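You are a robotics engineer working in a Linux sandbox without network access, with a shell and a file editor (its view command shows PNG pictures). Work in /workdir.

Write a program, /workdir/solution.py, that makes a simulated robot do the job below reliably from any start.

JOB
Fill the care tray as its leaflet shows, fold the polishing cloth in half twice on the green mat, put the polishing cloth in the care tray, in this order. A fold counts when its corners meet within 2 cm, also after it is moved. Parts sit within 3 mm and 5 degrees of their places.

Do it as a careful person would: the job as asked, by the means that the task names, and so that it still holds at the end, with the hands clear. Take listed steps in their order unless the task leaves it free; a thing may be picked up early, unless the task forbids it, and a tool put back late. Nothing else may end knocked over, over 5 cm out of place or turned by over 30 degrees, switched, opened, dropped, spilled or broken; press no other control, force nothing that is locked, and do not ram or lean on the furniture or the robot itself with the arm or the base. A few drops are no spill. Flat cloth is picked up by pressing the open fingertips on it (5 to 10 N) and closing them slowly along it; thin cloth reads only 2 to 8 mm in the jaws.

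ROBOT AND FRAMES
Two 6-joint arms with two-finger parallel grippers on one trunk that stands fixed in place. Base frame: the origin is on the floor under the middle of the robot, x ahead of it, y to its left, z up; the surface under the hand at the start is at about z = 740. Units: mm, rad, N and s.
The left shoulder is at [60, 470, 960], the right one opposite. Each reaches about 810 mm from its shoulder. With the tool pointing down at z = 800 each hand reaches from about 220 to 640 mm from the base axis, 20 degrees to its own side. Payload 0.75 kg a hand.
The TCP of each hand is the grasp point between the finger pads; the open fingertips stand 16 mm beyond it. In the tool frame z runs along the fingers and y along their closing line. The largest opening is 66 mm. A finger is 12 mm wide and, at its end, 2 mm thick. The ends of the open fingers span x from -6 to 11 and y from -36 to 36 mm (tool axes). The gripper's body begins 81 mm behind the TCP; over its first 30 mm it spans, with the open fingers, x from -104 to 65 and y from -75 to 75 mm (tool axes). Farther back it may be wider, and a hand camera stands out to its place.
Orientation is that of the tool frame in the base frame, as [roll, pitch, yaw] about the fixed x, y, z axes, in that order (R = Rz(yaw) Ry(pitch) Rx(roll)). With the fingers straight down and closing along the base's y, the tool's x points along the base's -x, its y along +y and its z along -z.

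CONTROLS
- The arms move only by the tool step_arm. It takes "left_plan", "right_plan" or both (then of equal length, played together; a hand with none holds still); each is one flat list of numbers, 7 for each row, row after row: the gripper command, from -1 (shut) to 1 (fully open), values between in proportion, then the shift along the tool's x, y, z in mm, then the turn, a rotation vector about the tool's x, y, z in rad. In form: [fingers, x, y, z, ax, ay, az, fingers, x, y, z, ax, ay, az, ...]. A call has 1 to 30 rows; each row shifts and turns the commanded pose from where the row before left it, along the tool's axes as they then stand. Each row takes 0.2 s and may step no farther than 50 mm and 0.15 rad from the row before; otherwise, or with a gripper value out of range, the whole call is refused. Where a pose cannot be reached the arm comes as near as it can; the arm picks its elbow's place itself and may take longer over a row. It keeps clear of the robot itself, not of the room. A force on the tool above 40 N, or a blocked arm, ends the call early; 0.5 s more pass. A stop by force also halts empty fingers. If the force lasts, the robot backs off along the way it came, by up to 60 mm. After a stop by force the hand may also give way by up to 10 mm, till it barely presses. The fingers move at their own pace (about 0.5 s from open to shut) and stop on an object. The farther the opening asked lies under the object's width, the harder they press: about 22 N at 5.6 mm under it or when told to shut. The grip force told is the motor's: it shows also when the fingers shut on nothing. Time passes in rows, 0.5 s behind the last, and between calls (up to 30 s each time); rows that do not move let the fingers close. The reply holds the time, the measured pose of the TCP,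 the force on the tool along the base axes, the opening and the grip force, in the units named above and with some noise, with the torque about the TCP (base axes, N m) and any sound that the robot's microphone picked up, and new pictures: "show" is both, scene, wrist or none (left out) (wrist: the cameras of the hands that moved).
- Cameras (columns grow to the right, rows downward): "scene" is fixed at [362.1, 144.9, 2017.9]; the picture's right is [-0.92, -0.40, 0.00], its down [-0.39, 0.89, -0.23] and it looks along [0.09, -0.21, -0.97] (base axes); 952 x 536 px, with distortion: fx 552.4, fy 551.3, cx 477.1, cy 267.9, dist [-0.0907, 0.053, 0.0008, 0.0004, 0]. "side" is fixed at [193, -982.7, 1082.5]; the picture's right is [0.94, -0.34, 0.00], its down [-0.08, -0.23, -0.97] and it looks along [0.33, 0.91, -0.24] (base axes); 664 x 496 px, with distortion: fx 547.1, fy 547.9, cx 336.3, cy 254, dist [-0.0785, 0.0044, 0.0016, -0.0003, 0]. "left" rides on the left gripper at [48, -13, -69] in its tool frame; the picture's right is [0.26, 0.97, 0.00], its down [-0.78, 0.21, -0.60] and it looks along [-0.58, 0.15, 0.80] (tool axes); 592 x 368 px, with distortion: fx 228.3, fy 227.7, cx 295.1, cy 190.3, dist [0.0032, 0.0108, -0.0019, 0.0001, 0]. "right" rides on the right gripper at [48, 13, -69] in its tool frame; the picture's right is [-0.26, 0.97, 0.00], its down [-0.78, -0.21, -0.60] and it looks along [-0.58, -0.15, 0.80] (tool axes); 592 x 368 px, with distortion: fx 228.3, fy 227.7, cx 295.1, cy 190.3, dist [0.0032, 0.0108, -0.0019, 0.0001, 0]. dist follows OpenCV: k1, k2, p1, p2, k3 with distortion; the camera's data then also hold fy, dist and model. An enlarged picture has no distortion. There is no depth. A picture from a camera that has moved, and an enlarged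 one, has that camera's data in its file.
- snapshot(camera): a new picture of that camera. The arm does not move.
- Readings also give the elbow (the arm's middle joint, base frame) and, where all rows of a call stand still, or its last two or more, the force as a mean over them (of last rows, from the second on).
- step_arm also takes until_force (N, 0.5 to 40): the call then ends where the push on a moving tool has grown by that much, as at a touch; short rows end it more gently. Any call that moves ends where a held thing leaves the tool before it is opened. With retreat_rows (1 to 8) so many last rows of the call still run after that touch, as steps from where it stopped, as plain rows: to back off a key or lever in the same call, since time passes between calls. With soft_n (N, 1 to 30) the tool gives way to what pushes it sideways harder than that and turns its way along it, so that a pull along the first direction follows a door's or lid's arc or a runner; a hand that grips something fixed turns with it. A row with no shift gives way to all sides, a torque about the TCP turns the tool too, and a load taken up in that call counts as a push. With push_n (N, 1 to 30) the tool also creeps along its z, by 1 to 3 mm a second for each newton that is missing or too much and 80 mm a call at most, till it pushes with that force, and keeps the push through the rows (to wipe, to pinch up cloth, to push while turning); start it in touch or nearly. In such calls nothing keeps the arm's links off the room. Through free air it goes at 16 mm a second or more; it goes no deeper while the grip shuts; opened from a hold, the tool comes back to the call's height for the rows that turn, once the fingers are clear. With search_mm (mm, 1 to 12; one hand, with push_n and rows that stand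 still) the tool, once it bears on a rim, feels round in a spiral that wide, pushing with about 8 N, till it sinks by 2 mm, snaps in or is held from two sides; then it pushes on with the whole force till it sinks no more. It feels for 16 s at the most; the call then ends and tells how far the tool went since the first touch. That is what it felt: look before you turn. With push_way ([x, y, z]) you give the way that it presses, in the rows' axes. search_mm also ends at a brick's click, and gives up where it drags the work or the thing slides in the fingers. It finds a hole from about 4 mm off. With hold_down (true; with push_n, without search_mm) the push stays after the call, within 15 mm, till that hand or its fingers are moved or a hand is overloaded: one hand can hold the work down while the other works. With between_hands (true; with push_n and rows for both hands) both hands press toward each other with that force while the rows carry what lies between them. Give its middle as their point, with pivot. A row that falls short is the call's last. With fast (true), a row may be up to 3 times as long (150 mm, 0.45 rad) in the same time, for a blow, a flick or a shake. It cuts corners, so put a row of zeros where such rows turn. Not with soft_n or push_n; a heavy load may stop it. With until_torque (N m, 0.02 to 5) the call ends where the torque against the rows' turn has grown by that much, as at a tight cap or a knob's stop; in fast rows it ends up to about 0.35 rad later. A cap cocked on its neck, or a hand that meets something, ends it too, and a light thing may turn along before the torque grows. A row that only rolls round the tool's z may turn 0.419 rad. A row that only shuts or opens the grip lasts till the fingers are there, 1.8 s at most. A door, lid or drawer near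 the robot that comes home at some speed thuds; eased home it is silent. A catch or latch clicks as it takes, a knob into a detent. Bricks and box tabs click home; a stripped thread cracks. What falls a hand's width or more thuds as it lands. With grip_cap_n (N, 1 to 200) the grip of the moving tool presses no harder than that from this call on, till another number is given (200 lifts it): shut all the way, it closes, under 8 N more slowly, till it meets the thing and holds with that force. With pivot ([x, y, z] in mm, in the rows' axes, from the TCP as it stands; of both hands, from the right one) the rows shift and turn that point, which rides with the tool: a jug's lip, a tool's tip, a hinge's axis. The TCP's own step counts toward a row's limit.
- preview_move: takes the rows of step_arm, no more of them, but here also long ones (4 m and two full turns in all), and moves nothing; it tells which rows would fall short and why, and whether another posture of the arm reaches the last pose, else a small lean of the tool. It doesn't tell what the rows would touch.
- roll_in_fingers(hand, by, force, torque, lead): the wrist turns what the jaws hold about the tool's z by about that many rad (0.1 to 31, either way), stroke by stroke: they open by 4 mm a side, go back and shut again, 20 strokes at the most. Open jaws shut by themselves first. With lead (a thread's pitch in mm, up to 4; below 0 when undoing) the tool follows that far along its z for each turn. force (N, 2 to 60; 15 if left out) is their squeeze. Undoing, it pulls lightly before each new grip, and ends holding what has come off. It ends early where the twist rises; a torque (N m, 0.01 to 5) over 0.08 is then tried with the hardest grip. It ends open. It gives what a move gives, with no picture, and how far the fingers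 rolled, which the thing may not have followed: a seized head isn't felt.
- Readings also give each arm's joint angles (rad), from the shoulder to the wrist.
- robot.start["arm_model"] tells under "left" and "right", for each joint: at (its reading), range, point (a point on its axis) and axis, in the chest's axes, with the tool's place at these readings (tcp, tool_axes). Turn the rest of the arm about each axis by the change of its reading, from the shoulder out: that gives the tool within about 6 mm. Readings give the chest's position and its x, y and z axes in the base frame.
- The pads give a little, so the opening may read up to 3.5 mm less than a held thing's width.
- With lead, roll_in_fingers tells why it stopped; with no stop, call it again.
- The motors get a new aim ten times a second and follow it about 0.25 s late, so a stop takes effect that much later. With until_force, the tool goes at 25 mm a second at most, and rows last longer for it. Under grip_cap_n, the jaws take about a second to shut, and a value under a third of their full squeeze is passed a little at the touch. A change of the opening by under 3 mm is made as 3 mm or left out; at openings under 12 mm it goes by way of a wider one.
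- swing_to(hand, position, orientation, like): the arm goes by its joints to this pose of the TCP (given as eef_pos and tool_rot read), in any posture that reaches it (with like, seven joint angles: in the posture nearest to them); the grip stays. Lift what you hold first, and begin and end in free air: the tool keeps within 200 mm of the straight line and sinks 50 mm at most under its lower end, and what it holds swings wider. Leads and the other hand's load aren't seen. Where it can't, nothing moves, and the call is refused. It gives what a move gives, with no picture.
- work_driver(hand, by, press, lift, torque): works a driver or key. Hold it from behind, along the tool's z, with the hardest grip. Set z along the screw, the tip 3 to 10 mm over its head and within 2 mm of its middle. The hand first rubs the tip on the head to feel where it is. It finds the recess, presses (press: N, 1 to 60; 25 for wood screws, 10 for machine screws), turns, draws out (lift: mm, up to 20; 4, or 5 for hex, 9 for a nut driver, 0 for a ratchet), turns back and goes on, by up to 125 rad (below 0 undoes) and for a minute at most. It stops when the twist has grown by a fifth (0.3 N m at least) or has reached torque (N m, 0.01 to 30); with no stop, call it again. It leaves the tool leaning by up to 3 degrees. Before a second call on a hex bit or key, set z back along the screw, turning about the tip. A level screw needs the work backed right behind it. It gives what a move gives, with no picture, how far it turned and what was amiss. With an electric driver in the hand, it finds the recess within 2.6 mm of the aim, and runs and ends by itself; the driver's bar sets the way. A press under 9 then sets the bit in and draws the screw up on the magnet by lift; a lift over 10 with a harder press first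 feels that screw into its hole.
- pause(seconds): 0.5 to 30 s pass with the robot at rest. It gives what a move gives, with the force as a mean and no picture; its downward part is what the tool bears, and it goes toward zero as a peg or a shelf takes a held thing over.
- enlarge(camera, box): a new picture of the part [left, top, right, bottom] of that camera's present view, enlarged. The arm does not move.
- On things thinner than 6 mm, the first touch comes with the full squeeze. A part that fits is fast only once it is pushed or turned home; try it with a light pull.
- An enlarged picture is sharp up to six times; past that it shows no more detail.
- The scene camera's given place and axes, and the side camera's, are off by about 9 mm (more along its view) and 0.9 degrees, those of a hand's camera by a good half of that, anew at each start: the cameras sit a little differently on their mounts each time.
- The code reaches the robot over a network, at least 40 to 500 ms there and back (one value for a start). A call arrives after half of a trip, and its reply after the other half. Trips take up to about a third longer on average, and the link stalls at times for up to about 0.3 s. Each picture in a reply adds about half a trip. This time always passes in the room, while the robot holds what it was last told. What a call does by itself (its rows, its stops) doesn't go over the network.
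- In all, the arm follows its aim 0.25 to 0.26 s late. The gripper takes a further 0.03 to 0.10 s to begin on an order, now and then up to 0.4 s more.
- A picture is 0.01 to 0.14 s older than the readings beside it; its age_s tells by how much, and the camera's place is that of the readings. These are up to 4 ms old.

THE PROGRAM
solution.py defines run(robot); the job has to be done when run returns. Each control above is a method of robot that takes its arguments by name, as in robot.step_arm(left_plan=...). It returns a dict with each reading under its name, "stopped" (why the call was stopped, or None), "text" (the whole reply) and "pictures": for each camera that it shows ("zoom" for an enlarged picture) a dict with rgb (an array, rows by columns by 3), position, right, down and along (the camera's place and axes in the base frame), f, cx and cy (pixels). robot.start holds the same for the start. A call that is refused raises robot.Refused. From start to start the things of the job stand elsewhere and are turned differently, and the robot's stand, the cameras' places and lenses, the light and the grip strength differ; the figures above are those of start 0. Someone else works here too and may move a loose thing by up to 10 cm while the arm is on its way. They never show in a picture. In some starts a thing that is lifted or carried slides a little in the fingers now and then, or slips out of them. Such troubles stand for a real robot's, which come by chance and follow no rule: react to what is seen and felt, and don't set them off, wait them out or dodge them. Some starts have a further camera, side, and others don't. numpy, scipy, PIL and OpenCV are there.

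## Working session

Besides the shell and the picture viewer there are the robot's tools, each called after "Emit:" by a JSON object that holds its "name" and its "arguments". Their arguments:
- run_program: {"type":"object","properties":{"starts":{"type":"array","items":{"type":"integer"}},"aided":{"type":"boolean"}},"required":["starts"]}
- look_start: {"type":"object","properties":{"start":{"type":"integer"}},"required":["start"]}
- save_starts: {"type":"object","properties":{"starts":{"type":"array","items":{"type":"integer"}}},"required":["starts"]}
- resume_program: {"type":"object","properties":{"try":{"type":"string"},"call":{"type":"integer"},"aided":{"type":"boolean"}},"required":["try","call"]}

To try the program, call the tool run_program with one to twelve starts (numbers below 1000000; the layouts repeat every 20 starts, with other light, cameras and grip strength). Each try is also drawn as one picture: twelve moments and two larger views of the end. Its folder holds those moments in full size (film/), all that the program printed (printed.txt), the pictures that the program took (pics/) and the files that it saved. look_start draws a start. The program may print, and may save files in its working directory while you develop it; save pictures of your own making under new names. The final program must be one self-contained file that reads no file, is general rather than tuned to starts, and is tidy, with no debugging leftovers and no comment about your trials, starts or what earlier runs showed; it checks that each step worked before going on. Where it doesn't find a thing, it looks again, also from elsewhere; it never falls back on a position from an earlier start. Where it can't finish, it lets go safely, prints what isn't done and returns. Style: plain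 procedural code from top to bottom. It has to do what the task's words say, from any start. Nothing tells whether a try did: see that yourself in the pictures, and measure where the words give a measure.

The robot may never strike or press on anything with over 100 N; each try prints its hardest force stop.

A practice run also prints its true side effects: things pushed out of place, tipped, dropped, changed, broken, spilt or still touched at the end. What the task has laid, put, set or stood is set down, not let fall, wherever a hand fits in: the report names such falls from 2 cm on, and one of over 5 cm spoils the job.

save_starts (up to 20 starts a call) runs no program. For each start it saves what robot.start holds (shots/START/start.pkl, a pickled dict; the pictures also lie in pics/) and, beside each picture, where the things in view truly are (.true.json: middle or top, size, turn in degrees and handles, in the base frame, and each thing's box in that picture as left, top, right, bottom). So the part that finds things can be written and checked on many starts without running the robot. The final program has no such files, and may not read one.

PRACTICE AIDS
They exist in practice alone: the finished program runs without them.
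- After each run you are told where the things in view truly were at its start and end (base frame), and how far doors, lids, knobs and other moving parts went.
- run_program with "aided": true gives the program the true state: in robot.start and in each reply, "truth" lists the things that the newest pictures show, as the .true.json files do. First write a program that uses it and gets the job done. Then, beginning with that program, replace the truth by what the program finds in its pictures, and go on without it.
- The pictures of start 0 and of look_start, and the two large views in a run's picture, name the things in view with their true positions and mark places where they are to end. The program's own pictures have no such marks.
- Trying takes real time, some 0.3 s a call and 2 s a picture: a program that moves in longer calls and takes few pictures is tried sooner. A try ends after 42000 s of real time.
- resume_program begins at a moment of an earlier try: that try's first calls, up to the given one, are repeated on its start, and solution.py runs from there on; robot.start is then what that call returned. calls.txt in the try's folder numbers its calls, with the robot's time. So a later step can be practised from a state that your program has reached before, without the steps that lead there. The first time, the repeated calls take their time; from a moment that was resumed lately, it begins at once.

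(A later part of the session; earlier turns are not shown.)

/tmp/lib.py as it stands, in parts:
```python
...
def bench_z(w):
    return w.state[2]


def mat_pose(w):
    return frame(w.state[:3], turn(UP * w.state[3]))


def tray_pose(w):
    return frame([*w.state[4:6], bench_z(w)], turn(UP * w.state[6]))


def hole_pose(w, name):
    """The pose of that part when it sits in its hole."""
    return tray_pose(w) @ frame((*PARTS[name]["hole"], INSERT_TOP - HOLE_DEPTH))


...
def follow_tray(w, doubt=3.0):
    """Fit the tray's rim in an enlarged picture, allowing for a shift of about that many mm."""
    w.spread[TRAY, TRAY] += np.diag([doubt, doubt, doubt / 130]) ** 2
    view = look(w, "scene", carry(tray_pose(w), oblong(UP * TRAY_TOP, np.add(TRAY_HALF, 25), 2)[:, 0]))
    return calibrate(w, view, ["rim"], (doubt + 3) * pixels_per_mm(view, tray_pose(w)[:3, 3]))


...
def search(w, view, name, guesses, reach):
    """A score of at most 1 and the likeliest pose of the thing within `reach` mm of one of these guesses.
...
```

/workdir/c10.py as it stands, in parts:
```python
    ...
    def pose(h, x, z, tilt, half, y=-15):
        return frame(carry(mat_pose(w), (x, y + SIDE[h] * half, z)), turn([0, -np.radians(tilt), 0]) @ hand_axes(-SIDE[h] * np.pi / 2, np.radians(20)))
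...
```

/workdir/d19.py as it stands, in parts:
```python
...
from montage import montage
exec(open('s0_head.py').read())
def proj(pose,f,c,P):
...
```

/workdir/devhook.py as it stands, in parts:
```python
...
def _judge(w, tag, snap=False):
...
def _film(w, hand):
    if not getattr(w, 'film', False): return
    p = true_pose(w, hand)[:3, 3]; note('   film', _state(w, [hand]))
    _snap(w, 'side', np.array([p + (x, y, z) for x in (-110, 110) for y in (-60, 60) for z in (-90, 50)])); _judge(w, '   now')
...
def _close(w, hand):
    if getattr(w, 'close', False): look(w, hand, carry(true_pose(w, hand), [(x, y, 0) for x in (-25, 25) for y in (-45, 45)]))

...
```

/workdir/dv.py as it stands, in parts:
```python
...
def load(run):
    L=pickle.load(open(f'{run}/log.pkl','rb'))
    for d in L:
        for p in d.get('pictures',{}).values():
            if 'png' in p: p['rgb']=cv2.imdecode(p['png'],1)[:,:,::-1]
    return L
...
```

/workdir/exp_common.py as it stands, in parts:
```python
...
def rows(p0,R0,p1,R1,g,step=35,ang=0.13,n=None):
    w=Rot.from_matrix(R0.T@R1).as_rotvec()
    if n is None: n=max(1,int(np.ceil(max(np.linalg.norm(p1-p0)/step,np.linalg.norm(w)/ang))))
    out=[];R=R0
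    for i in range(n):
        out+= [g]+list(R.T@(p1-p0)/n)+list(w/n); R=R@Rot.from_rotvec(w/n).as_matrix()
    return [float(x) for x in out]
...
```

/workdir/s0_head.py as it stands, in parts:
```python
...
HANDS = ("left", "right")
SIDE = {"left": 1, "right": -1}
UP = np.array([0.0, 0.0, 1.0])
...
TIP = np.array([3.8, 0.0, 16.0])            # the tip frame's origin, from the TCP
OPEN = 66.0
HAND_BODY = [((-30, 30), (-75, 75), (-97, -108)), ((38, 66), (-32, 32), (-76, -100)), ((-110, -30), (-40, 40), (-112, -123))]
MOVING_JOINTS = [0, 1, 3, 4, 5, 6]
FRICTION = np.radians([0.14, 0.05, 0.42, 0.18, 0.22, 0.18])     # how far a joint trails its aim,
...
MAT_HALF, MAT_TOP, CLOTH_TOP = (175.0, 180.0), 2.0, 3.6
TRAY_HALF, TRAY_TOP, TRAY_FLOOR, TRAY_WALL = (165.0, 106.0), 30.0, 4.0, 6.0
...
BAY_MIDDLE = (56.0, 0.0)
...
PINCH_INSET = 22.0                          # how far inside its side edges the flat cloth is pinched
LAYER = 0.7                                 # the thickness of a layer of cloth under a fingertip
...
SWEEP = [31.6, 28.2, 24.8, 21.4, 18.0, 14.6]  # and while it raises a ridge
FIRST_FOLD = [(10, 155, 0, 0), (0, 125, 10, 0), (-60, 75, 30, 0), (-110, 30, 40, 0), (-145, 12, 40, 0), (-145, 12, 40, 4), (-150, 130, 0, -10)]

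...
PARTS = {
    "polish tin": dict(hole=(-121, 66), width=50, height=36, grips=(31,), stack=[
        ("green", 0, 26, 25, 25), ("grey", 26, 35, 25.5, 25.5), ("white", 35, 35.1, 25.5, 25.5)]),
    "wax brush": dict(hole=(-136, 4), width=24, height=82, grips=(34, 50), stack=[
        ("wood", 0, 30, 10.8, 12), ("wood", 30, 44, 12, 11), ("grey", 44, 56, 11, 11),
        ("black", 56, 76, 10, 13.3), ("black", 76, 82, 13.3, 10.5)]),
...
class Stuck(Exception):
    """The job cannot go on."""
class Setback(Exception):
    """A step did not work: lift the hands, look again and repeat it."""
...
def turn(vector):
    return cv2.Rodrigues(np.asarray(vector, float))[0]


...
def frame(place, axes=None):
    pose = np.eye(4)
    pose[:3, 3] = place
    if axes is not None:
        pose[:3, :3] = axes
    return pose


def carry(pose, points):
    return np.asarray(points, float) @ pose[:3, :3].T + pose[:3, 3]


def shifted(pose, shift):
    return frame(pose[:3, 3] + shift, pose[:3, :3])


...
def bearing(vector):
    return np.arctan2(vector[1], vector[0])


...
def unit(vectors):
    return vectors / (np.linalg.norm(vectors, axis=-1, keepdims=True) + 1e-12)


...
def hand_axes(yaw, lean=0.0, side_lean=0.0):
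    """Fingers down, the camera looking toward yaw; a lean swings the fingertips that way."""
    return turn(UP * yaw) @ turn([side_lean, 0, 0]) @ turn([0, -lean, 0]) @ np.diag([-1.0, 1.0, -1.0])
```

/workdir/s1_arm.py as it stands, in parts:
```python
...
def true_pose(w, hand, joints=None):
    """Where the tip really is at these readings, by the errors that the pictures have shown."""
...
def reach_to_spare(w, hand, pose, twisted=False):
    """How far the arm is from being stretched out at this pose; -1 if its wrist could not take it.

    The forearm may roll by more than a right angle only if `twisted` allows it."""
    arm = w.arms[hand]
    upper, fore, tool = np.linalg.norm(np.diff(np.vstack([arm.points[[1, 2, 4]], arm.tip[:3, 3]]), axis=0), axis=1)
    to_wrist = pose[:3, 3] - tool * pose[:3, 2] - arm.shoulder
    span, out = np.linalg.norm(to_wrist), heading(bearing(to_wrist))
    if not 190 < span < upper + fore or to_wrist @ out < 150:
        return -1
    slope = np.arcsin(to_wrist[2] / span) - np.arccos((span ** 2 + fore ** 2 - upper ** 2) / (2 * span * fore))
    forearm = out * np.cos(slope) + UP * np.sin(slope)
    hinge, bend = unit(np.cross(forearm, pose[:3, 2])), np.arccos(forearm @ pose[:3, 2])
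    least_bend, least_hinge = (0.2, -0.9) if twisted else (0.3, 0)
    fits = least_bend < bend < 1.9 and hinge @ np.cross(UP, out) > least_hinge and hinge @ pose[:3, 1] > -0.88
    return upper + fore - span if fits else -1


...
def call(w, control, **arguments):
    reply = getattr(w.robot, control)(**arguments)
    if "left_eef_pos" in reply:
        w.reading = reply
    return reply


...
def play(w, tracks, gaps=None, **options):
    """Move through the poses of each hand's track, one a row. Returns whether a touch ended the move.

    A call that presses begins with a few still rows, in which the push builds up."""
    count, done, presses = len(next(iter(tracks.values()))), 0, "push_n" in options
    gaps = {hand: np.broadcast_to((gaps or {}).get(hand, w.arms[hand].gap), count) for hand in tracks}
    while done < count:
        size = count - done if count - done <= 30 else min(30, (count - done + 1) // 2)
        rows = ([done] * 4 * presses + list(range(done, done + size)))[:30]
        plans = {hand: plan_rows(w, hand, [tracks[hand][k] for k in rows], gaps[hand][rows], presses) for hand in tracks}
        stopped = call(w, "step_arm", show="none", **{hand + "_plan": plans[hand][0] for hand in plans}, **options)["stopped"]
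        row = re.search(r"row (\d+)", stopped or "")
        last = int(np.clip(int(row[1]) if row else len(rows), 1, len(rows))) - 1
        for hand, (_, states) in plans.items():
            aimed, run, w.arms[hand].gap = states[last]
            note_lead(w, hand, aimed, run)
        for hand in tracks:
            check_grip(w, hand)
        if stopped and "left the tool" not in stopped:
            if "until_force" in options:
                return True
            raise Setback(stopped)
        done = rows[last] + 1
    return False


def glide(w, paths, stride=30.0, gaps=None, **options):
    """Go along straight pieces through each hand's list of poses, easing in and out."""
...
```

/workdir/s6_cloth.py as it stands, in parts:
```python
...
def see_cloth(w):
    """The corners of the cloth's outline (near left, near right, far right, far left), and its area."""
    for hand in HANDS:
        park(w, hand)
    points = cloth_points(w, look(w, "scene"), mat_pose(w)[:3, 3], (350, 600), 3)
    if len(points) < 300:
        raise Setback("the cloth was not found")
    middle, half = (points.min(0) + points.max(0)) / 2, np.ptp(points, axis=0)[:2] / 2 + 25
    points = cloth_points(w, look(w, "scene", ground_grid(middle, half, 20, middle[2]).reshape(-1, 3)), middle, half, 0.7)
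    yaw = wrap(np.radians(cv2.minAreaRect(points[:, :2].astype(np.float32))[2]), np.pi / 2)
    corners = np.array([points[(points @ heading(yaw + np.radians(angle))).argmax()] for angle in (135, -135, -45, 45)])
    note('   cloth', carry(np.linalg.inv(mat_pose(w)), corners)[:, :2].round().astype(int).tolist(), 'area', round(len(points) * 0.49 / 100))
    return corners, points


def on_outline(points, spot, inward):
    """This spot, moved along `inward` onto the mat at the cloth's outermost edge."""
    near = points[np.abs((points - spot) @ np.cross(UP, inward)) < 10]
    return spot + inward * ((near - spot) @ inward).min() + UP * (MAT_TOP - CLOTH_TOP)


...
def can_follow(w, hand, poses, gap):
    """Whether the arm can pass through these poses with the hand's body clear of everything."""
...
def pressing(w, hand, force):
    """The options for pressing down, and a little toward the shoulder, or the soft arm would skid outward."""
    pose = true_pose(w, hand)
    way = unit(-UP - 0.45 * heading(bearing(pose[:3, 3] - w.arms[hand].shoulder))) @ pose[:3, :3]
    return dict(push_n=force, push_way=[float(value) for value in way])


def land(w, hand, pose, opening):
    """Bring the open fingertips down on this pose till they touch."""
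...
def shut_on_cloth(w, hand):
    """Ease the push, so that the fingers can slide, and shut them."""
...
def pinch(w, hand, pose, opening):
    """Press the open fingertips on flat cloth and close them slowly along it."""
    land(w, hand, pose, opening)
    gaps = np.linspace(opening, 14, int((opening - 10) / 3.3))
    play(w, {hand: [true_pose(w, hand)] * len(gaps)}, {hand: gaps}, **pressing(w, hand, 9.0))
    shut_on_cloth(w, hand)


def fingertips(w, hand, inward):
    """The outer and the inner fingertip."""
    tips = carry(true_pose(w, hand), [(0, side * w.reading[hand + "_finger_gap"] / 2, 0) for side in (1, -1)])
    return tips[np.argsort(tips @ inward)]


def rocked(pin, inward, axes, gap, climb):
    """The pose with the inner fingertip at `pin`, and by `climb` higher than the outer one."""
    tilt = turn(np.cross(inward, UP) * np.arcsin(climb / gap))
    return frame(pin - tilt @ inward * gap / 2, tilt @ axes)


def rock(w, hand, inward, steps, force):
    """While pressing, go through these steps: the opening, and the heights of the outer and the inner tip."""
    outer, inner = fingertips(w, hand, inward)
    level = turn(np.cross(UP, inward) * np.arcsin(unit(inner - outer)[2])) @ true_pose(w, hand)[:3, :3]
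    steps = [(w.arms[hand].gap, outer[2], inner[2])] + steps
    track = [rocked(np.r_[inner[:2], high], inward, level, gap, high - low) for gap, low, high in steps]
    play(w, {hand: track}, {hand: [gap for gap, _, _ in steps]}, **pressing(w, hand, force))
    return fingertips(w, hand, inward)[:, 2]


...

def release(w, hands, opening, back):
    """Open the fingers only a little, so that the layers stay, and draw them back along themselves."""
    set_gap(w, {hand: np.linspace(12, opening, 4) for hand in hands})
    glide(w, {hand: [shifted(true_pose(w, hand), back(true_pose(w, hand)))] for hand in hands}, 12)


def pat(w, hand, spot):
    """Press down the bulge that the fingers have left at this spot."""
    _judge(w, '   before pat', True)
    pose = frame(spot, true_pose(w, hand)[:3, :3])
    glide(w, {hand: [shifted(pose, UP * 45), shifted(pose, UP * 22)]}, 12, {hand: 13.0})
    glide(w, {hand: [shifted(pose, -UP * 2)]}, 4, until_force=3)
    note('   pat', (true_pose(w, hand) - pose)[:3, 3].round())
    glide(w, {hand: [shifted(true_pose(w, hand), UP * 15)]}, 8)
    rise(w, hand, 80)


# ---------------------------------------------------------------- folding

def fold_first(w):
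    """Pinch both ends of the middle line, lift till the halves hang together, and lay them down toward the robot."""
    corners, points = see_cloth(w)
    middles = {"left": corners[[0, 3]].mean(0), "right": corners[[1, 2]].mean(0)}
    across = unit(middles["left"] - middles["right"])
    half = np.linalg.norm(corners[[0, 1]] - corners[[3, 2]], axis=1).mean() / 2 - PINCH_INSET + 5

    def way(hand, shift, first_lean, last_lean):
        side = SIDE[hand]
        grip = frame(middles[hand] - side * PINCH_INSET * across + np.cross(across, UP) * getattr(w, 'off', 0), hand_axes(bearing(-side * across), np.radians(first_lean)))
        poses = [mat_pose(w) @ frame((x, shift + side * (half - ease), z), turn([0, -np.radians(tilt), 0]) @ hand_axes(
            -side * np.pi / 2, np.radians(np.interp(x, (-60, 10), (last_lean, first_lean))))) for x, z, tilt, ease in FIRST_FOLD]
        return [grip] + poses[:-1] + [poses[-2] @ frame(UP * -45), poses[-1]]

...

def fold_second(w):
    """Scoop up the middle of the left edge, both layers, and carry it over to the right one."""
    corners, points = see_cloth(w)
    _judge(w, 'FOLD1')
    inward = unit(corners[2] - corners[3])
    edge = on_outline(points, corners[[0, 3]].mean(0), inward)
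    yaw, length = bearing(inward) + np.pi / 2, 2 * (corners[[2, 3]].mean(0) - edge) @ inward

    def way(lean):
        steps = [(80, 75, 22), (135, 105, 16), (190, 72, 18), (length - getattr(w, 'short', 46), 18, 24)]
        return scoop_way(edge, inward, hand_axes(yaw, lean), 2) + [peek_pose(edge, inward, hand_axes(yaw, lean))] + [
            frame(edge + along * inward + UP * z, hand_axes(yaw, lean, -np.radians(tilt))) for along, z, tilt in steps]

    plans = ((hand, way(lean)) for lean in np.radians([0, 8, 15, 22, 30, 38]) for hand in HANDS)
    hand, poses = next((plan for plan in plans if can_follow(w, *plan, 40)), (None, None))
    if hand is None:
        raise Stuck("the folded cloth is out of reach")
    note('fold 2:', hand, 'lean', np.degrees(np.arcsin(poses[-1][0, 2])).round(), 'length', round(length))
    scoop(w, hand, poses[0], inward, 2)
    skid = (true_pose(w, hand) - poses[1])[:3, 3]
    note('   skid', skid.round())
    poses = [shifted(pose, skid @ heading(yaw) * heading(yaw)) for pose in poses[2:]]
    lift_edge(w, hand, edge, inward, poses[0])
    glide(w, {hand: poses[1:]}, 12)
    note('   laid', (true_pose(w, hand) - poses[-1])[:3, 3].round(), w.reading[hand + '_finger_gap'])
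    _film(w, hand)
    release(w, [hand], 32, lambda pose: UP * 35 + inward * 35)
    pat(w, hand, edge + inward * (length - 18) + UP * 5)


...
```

View /workdir/runs/063_start5/film.png

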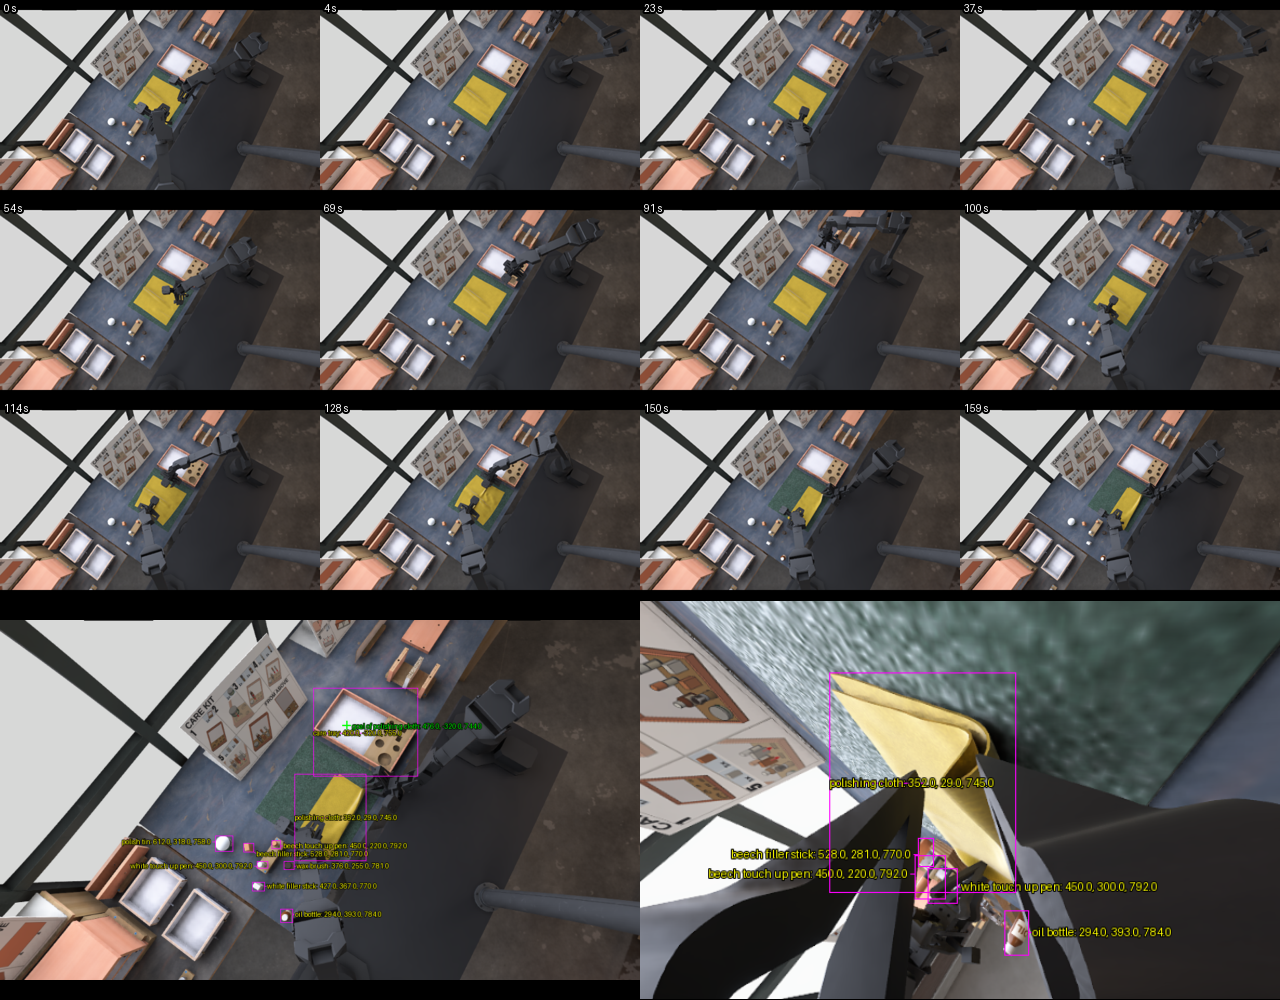

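```bash
cd /workdir && python3 - <<'EOF'
s=open('s1_arm.py').read()
s=s.replace("    if not 190 < span < upper + fore or to_wrist @ out < 150:","    if not 190 < span < upper + fore or to_wrist @ out < 150 or to_wrist[0] + arm.shoulder[0] < TRUNK_FRONT:")
s=s.replace('''        stopped = call(w, "step_arm", show="none", **{hand + "_plan": plans[hand][0] for hand in plans}, **options)["stopped"]
        row = re.search(r"row (\\d+)", stopped or "")
''','''        reply = call(w, "step_arm", show="none", **{hand + "_plan": plans[hand][0] for hand in plans}, **options)
        stopped, short = reply["stopped"], re.search(r"out of reach.*?row (\\d+)", reply["text"])
        row = re.search(r"row (\\d+)", stopped or "") or short
        if short: note('   !! short', len(w.robot.log), reply['text'][short.start():][:140])
''')
s=s.replace('''        if stopped and "left the tool" not in stopped:
            if "until_force" in options:
                return True
            raise Setback(stopped)
        done = rows[last] + 1
''','''        if stopped and "left the tool" not in stopped and not presses:
            if "until_force" in options:
                return True
            raise Setback(stopped)
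        done = rows[last] + 1
        if short and done == count and any(np.linalg.norm((true_pose(w, hand) - tracks[hand][-1])[:3, 3]) > 15 for hand in tracks):
            raise Setback("a pose was out of reach")
''')
open('s1_arm.py','w').write(s)

s=open('s0_head.py').read()
s=s.replace("OPEN = 66.0\n","OPEN = 66.0\nTRUNK_FRONT = 186.0                         # a wrist has to stay ahead of this\n")
a=s.index('JOG ='); b=s.index('FIRST_FOLD')
s=s[:a]+'''SCOOP_DEPTH = 35.0                          # how far inside its edge the cloth is pinned for a scoop
'''+s[b:]
open('s0_head.py','w').write(s)

s=open('s6_cloth.py').read()
a=s.index('def rock('); b=s.index('def release')
s=s[:a]+'''def closing(first, last):
    """Openings from the first to the last, in steps that the gripper does not leave out."""
    return np.linspace(first, last, 1 + int((first - last) / 3.3))


def rock(w, hand, inward, gaps, climbs, force):
    """While pressing, close toward the inner fingertip and keep it that much above the outer one."""
    outer, inner = fingertips(w, hand, inward)
    level = turn(np.cross(UP, inward) * np.arcsin(unit(inner - outer)[2])) @ true_pose(w, hand)[:3, :3]
    steps = [(w.arms[hand].gap, inner[2] - outer[2]), *zip(gaps, climbs)]
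    track = [rocked(np.r_[inner[:2], outer[2] + climb], inward, level, gap, climb) for gap, climb in steps]
    play(w, {hand: track}, {hand: [gap for gap, _ in steps]}, **pressing(w, hand, force))


def scoop_pose(edge, inward, axes, layers, opening):
    """The pose in which a scoop at this point of the lowest layer's edge begins."""
    return rocked(edge + inward * (SCOOP_DEPTH + 6) + UP * LAYER * layers, inward, axes, opening, LAYER * layers)


def scoop(w, hand, first, inward, layers, opening):
    """Take all layers at their edge, and lift it a little.

    The outer fingertip slides along the mat and pushes them even. Then the inner one pins them,
    so that they rise into a ridge, and comes off again before the fingers shut on that."""
    land(w, hand, first, opening)
    thick, gaps = LAYER * layers, closing(opening, SCOOP_DEPTH)
    u0 = first[:3, 3] @ inward + opening / 2 - SCOOP_DEPTH - 6
    where = lambda tag: note('  ', tag, (fingertips(w, hand, inward) @ inward - u0).round(1), (fingertips(w, hand, inward)[:, 2] - bench_z(w) - MAT_TOP).round(1), w.reading[hand + '_force'], w.reading[hand + '_finger_gap']) or _close(w, hand)
    where('landed')
    rock(w, hand, inward, [*gaps, SCOOP_DEPTH], [thick + 2.5] * (len(gaps) + 1), 1.5)
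    where('jog')
    gaps = [SCOOP_DEPTH] * 2 + list(closing(SCOOP_DEPTH, 14.6)) + [14.6]
    rock(w, hand, inward, gaps, [thick] * (len(gaps) - 3) + [thick + lift for lift in (1.2, 2.5, 2.5)], 6.0)
    where('swept')
    shut_on_cloth(w, hand)
    _close(w, hand)
    glide(w, {hand: [shifted(true_pose(w, hand), UP * 15 + inward * 4)]}, 8)
    note('   lifted', w.reading[hand + '_finger_gap'], round(w.reading[hand + '_finger_force']))


'''+s[b:]
a=s.index('def pat('); b=s.index('# ---------------------------------------------------------------- folding')
s=s[:a]+s[b:]
a=s.index('def fold_second(')
s=s[:a]+'''def second_way(w, edge, inward, length):
    """The hand that can carry this edge of the strip over to the other one with the least lean, and its poses."""
    yaw = bearing(inward) + np.pi / 2
    steps = [(45, 40, 0.15), (85, 78, 0.35), (135, 105, 0.55), (190, 72, 0.8), (length - getattr(w, 'short', 46), 18, 1)]
    for lean in np.radians([0, 6, 12, 18, 24, 30, 38]):
        for hand, tilt in (("left", 24), ("right", 24), ("left", 32)):
            poses = [scoop_pose(edge, inward, hand_axes(yaw, lean), 2, 50)] + [
                frame(edge + along * inward + UP * z, hand_axes(yaw, lean, -np.radians(tilt) * share)) for along, z, share in steps]
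            if can_follow(w, hand, poses, 50):
                return lean, hand, poses
    return np.inf, None, None


def fold_second(w):
    """Scoop up the middle of the left edge, both layers, and carry it over to the right one."""
    corners, points = see_cloth(w)
    _judge(w, 'FOLD1')
    inward = unit(corners[2] - corners[3])
    edge = on_outline(points, corners[[0, 3]].mean(0), inward)
    length = 2 * (corners[[2, 3]].mean(0) - edge) @ inward
    lean, hand, poses = second_way(w, edge, inward, length)
    if hand is None:
        raise Stuck("the folded cloth is out of reach")
    note('fold 2:', hand, 'lean', np.degrees(lean).round(), 'tilt', np.degrees(np.arcsin(poses[-1][2, 1])).round(), 'length', round(length))
    w.lower_edge = on_outline(points, corners[[1, 2]].mean(0), -inward), -inward
    scoop(w, hand, poses[0], inward, 2, 50)
    along_edge = np.cross(UP, inward)
    poses = [shifted(pose, (true_pose(w, hand) - poses[0])[:3, 3] @ along_edge * along_edge) for pose in poses[1:]]
    glide(w, {hand: poses}, 12)
    note('   laid', (true_pose(w, hand) - poses[-1])[:3, 3].round(), w.reading[hand + '_finger_gap'])
    _film(w, hand)
    release(w, [hand], 32, lambda pose: UP * 70)


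def stowing_way(w, edge, inward, aside, opening):
    """The least lean with which the right hand can take the folded cloth to the bay, and its poses."""
    yaw = bearing(inward) - np.pi / 2
    lifts = [(45, 45, 12), (65, 100, 15), (60, 160, 15)]
    steps = [(55, 160, 15), (58, 112, 17), (26, 76, 20), (-12, 50, 22), (-42, 32, 22), (-40, 11, 22)]
    for lean in np.radians([0, 6, 12, 18, 24, 30, 38]):
        poses = [scoop_pose(edge, inward, hand_axes(yaw, lean), 4, opening)] + [
            frame(edge + along * inward + UP * z, hand_axes(yaw, lean, np.radians(tilt))) for along, z, tilt in lifts] + [
            tray_pose(w) @ frame((BAY_MIDDLE[0] + aside, y, TRAY_FLOOR + z), hand_axes(0, lean, np.radians(tilt))) for y, z, tilt in steps]
        if can_follow(w, "right", poses, 30):
            return lean, poses
    return np.inf, None


def stow_cloth(w):
    """Scoop up all four layers at their open side, let them hang over the bay and lay them down in it."""
    corners, points = see_cloth(w)
    _judge(w, 'FOLD2')
    follow_tray(w)
    edge, inward = w.lower_edge
    overhang = (edge - on_outline(points, edge, inward)) @ inward
    opening = min(OPEN, 50 + max(0, overhang))
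    lean, poses = stowing_way(w, edge, inward, (edge - corners.mean(0)) @ np.cross(inward, UP), opening)
    if poses is None:
        raise Stuck("the folded cloth is out of reach")
    note('carry: lean', np.degrees(lean).round(), 'overhang', overhang.round(1))
    hand = "right"
    scoop(w, hand, poses[0], inward, 4, opening)
    glide(w, {hand: poses[1:5]}, 15); _film(w, hand)
    note('   over', w.reading[hand + '_finger_gap'])
    glide(w, {hand: poses[5:]}, 10); _film(w, hand)
    release(w, [hand], 32, lambda pose: -60 * pose[:3, 2])
    see_cloth(w)
    _judge(w, 'BAY')
'''
s=s.replace("gaps = np.linspace(opening, 14, int((opening - 10) / 3.3))","gaps = closing(opening, 14)")
open('s6_cloth.py','w').write(s)
EOF
cat > d21.py <<'EOF'
import pickle,glob,numpy as np,time
np.set_printoptions(precision=2,suppress=True,linewidth=200)
src=''.join(open(f).read() for f in sorted(glob.glob('s[0-8]_*.py'))); exec(src)
note=lambda *a:None
w=SimpleNamespace(**pickle.load(open('runs/063_start8/ckpt_survey.pkl','rb')))
for mx,my in [(520,-115),(470,-115),(520,-65),(470,-65),(420,-65),(520,-15),(470,-15),(420,-15),(470,35),(520,35),(420,35),(470,85),(520,85)]:
    w.state[[0,1,3]]=mx,my,0; w.state[4:7]=mx,my-305,0; w.parts={n:hole_pose(w,n) for n in PARTS}; w.parts['stand']=frame((mx+30,my+275,740))
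    xc=max(mx-145,345)-mx; out=[]
    for shift in (-20,-10,0,10,20,26):
        e=carry(mat_pose(w),(xc+56,shift+144,2)); l,h,p=second_way(w,e,np.array([0,-1.,0]),288)
        l2,p2=stowing_way(w,carry(mat_pose(w),(xc+56,shift-144,2)),np.array([0,1.,0]),0,52)
        out.append(f"{shift}:{h and h[0]}{np.degrees(l):.0f}/{0 if p is None else abs(np.degrees(np.arcsin(p[-1][2,1]))):.0f},{np.degrees(l2):.0f}")
    print(mx,my,'  '.join(out))
EOF
time python3 d21.py
```

```text
520 -115 -20:r6/24,0  -10:r6/24,0  0:r12/24,0  10:r18/24,0  20:r18/24,0  26:r24/24,0
470 -115 -20:r0/24,0  -10:r0/24,0  0:r6/24,0  10:r6/24,0  20:r12/24,0  26:r18/24,0
520 -65 -20:r24/24,0  -10:r30/24,0  0:r38/24,0  10:l24/32,0  20:l18/32,0  26:l12/32,0
470 -65 -20:r18/24,0  -10:r24/24,0  0:l18/32,0  10:l12/32,0  20:l6/32,0  26:l6/32,0
420 -65 -20:r18/24,0  -10:r24/24,0  0:l18/32,0  10:l12/32,0  20:l6/32,0  26:l6/32,0
520 -15 -20:l12/32,0  -10:l6/32,0  0:l6/32,0  10:l0/32,0  20:l0/32,0  26:l0/32,0
470 -15 -20:l6/32,0  -10:l0/32,0  0:l0/32,0  10:l0/24,0  20:l0/24,0  26:l0/24,0
420 -15 -20:l6/32,0  -10:l0/32,0  0:l0/32,0  10:l0/24,0  20:l0/24,0  26:l0/24,0
470 35 -20:l0/24,0  -10:l0/24,0  0:l0/24,0  10:l0/24,0  20:l0/24,0  26:l0/24,0
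520 35 -20:l0/32,0  -10:l0/24,0  0:l0/24,0  10:l0/24,0  20:l0/24,0  26:l0/24,0
420 35 -20:l0/24,0  -10:l0/24,0  0:l0/24,0  10:l0/24,0  20:l0/24,0  26:l0/24,0
470 85 -20:l0/24,0  -10:l0/24,0  0:l0/24,0  10:l0/24,0  20:l0/24,0  26:l0/24,0
520 85 -20:l0/24,0  -10:l0/24,0  0:l0/24,0  10:l0/24,0  20:l0/24,0  26:l0/24,6
real	0m4.540s
user	0m4.611s
sys	0m0.096s
```

```bash
cd /workdir && python3 - <<'EOF'
s=open('s6_cloth.py').read()
a=s.index('def fold_first('); b=s.index("    for hand in HANDS:\n        for opening in (37.0")
s=s[:a]+'''def first_way(w, hand, grip, half, offset):
    """The price of the least leaning poses by which a hand takes its end of the middle line to the front, and these."""
    side = SIDE[hand]
    for price, first, last in sorted((abs(first - 20) + abs(last - 20) + abs(first - last), first, last)
                                     for first in range(16, 45, 4) for last in range(4, 29, 4)):
        poses = [mat_pose(w) @ frame(offset + (x, side * (half - ease), z), turn([0, -np.radians(tilt), 0]) @ hand_axes(
            -side * np.pi / 2, np.radians(np.interp(x, (-60, 10), (last, first))))) for x, z, tilt, ease in FIRST_FOLD]
        poses = [grip @ frame(0, turn([0, np.radians(first), 0]))] + poses[:-1] + [poses[-2] @ frame(UP * -45), poses[-1]]
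        if can_follow(w, hand, poses, 30):
            return price, poses
    return np.inf, None


def plan_first_fold(w, corners):
    """Each hand's poses for the first fold, placed so that the later steps are within reach too."""
    middles = {"left": corners[[0, 3]].mean(0), "right": corners[[1, 2]].mean(0)}
    across, leftward = unit(middles["left"] - middles["right"]), mat_pose(w)[:3, 1]
    size = np.linalg.norm(corners[[0, 1]] - corners[[3, 2]], axis=1).mean()
    grips = {hand: frame(middles[hand] - side * PINCH_INSET * across, hand_axes(bearing(-side * across))) for hand, side in SIDE.items()}
    best = (np.inf, None)
    for shift in (10, 20, 0, -10):
        offset = np.array([max(0, NEAREST_CREASE - w.state[0] - FIRST_FOLD[-2][0]), shift, 0])
        middle = carry(mat_pose(w), offset + (FIRST_FOLD[-2][0] + 56, 0, MAT_TOP))
        later = second_way(w, middle + leftward * 144, -leftward, 288)[0] + stowing_way(w, middle - leftward * 144, leftward, 0, 52)[0]
        if 2 * np.degrees(later) < best[0]:
            ways = {hand: first_way(w, hand, grips[hand], size / 2 - PINCH_INSET + 5, offset) for hand in HANDS}
            price = 2 * np.degrees(later) + sum(price for price, _ in ways.values()) + abs(shift - 14) / 2
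            note('   plan', offset, np.degrees(later).round(), [price for price, _ in ways.values()])
            best = min(best, (price, {hand: poses for hand, (_, poses) in ways.items()}), key=lambda plan: plan[0])
    if best[1] is None:
        raise Stuck("the cloth is out of reach")
    return best[1]


def fold_first(w):
    """Pinch both ends of the middle line, lift till the halves hang together, and lay them down toward the robot."""
    corners, points = see_cloth(w)
    ways = plan_first_fold(w, corners)
'''+s[b:]
s=s.replace('if can_follow(w, "right", poses, 30):','if can_follow(w, "right", poses, opening):')
open('s6_cloth.py','w').write(s)
s=open('s0_head.py').read()
s=s.replace("FIRST_FOLD =","NEAREST_CREASE = 348.0                      # the first crease lies at least that far ahead of the robot\nFIRST_FOLD =")
open('s0_head.py','w').write(s)
EOF
cat > d21.py <<'EOF'
import pickle,glob,numpy as np,time
np.set_printoptions(precision=2,suppress=True,linewidth=200)
src=''.join(open(f).read() for f in sorted(glob.glob('s[0-8]_*.py'))); exec(src)
out=[]
note=lambda *a:out.append(f"{a[1][:2].round()} {a[2]} {a[3]}")
w=SimpleNamespace(**pickle.load(open('runs/063_start8/ckpt_survey.pkl','rb')))
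print(np.abs(hand_axes(.3)@turn([0,.2,0])-hand_axes(.3,.2)).max(), np.abs(hand_axes(.3)@turn([0,-.2,0])-hand_axes(.3,.2)).max())
for mx,my,dy in [(520,-115,0),(470,-115,-30),(520,-65,0),(470,-65,36),(520,-15,-30),(470,-15,0),(420,-15,0),(470,35,0),(520,35,40),(420,35,0),(470,85,0),(520,85,40)]:
    w.state[[0,1,3]]=mx,my,0; w.state[4:7]=mx,my-305,0; w.parts={n:hole_pose(w,n) for n in PARTS}; w.parts['stand']=frame((mx+30,my+275,740))
    C=carry(mat_pose(w),np.array([(-147,123,3.6),(-130,-154,3.6),(156,-122,3.6),(141,133,3.6)])+(0,dy,0)); out.clear(); t=time.time()
    try: ways=plan_first_fold(w,C); r=((ways['left'][5]+ways['right'][5])[1,3]/2-my).round()
    except Stuck: r='STUCK'
    print(mx,my,r,round(time.time()-t,1),' | '.join(out))
EOF
python3 d21.py
```

```text
0.39733866159012243 0.0
520 -115 STUCK 1.3 [0 0] 12.0 [inf, 24] | [  0 -10] 6.0 [inf, 24]
470 -115 STUCK 1.6 [23. 10.] 6.0 [inf, inf] | [23. 20.] 12.0 [inf, inf]
520 -65 STUCK 1.3 [0 0] 38.0 [inf, 16] | [  0 -10] 30.0 [inf, 24]
470 -65 STUCK 1.6 [23. 10.] 12.0 [inf, inf] | [23. 20.] 12.0 [inf, inf]
520 -15 STUCK 1.5 [0 0] 6.0 [inf, inf] | [  0 -10] 6.0 [inf, inf]
470 -15 STUCK 1.1 [23. 10.] 0.0 [inf, 8] | [23. 20.] 0.0 [inf, 8]
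420 -15 STUCK 1.3 [73. 10.] 0.0 [8, inf] | [73.  0.] 0.0 [8, inf]
470 35 STUCK 1.6 [23. 10.] 0.0 [inf, inf] | [23. 20.] 0.0 [inf, inf]
520 35 STUCK 1.2 [0 0] 0.0 [16, inf] | [  0 -10] 0.0 [16, inf]
420 35 STUCK 1.9 [73. 10.] 0.0 [inf, inf] | [73.  0.] 0.0 [inf, inf]
470 85 STUCK 1.8 [23. 10.] 0.0 [inf, inf] | [23. 20.] 0.0 [inf, inf]
520 85 STUCK 1.3 [0 0] 0.0 [24, inf] | [  0 -10] 0.0 [24, inf]
```

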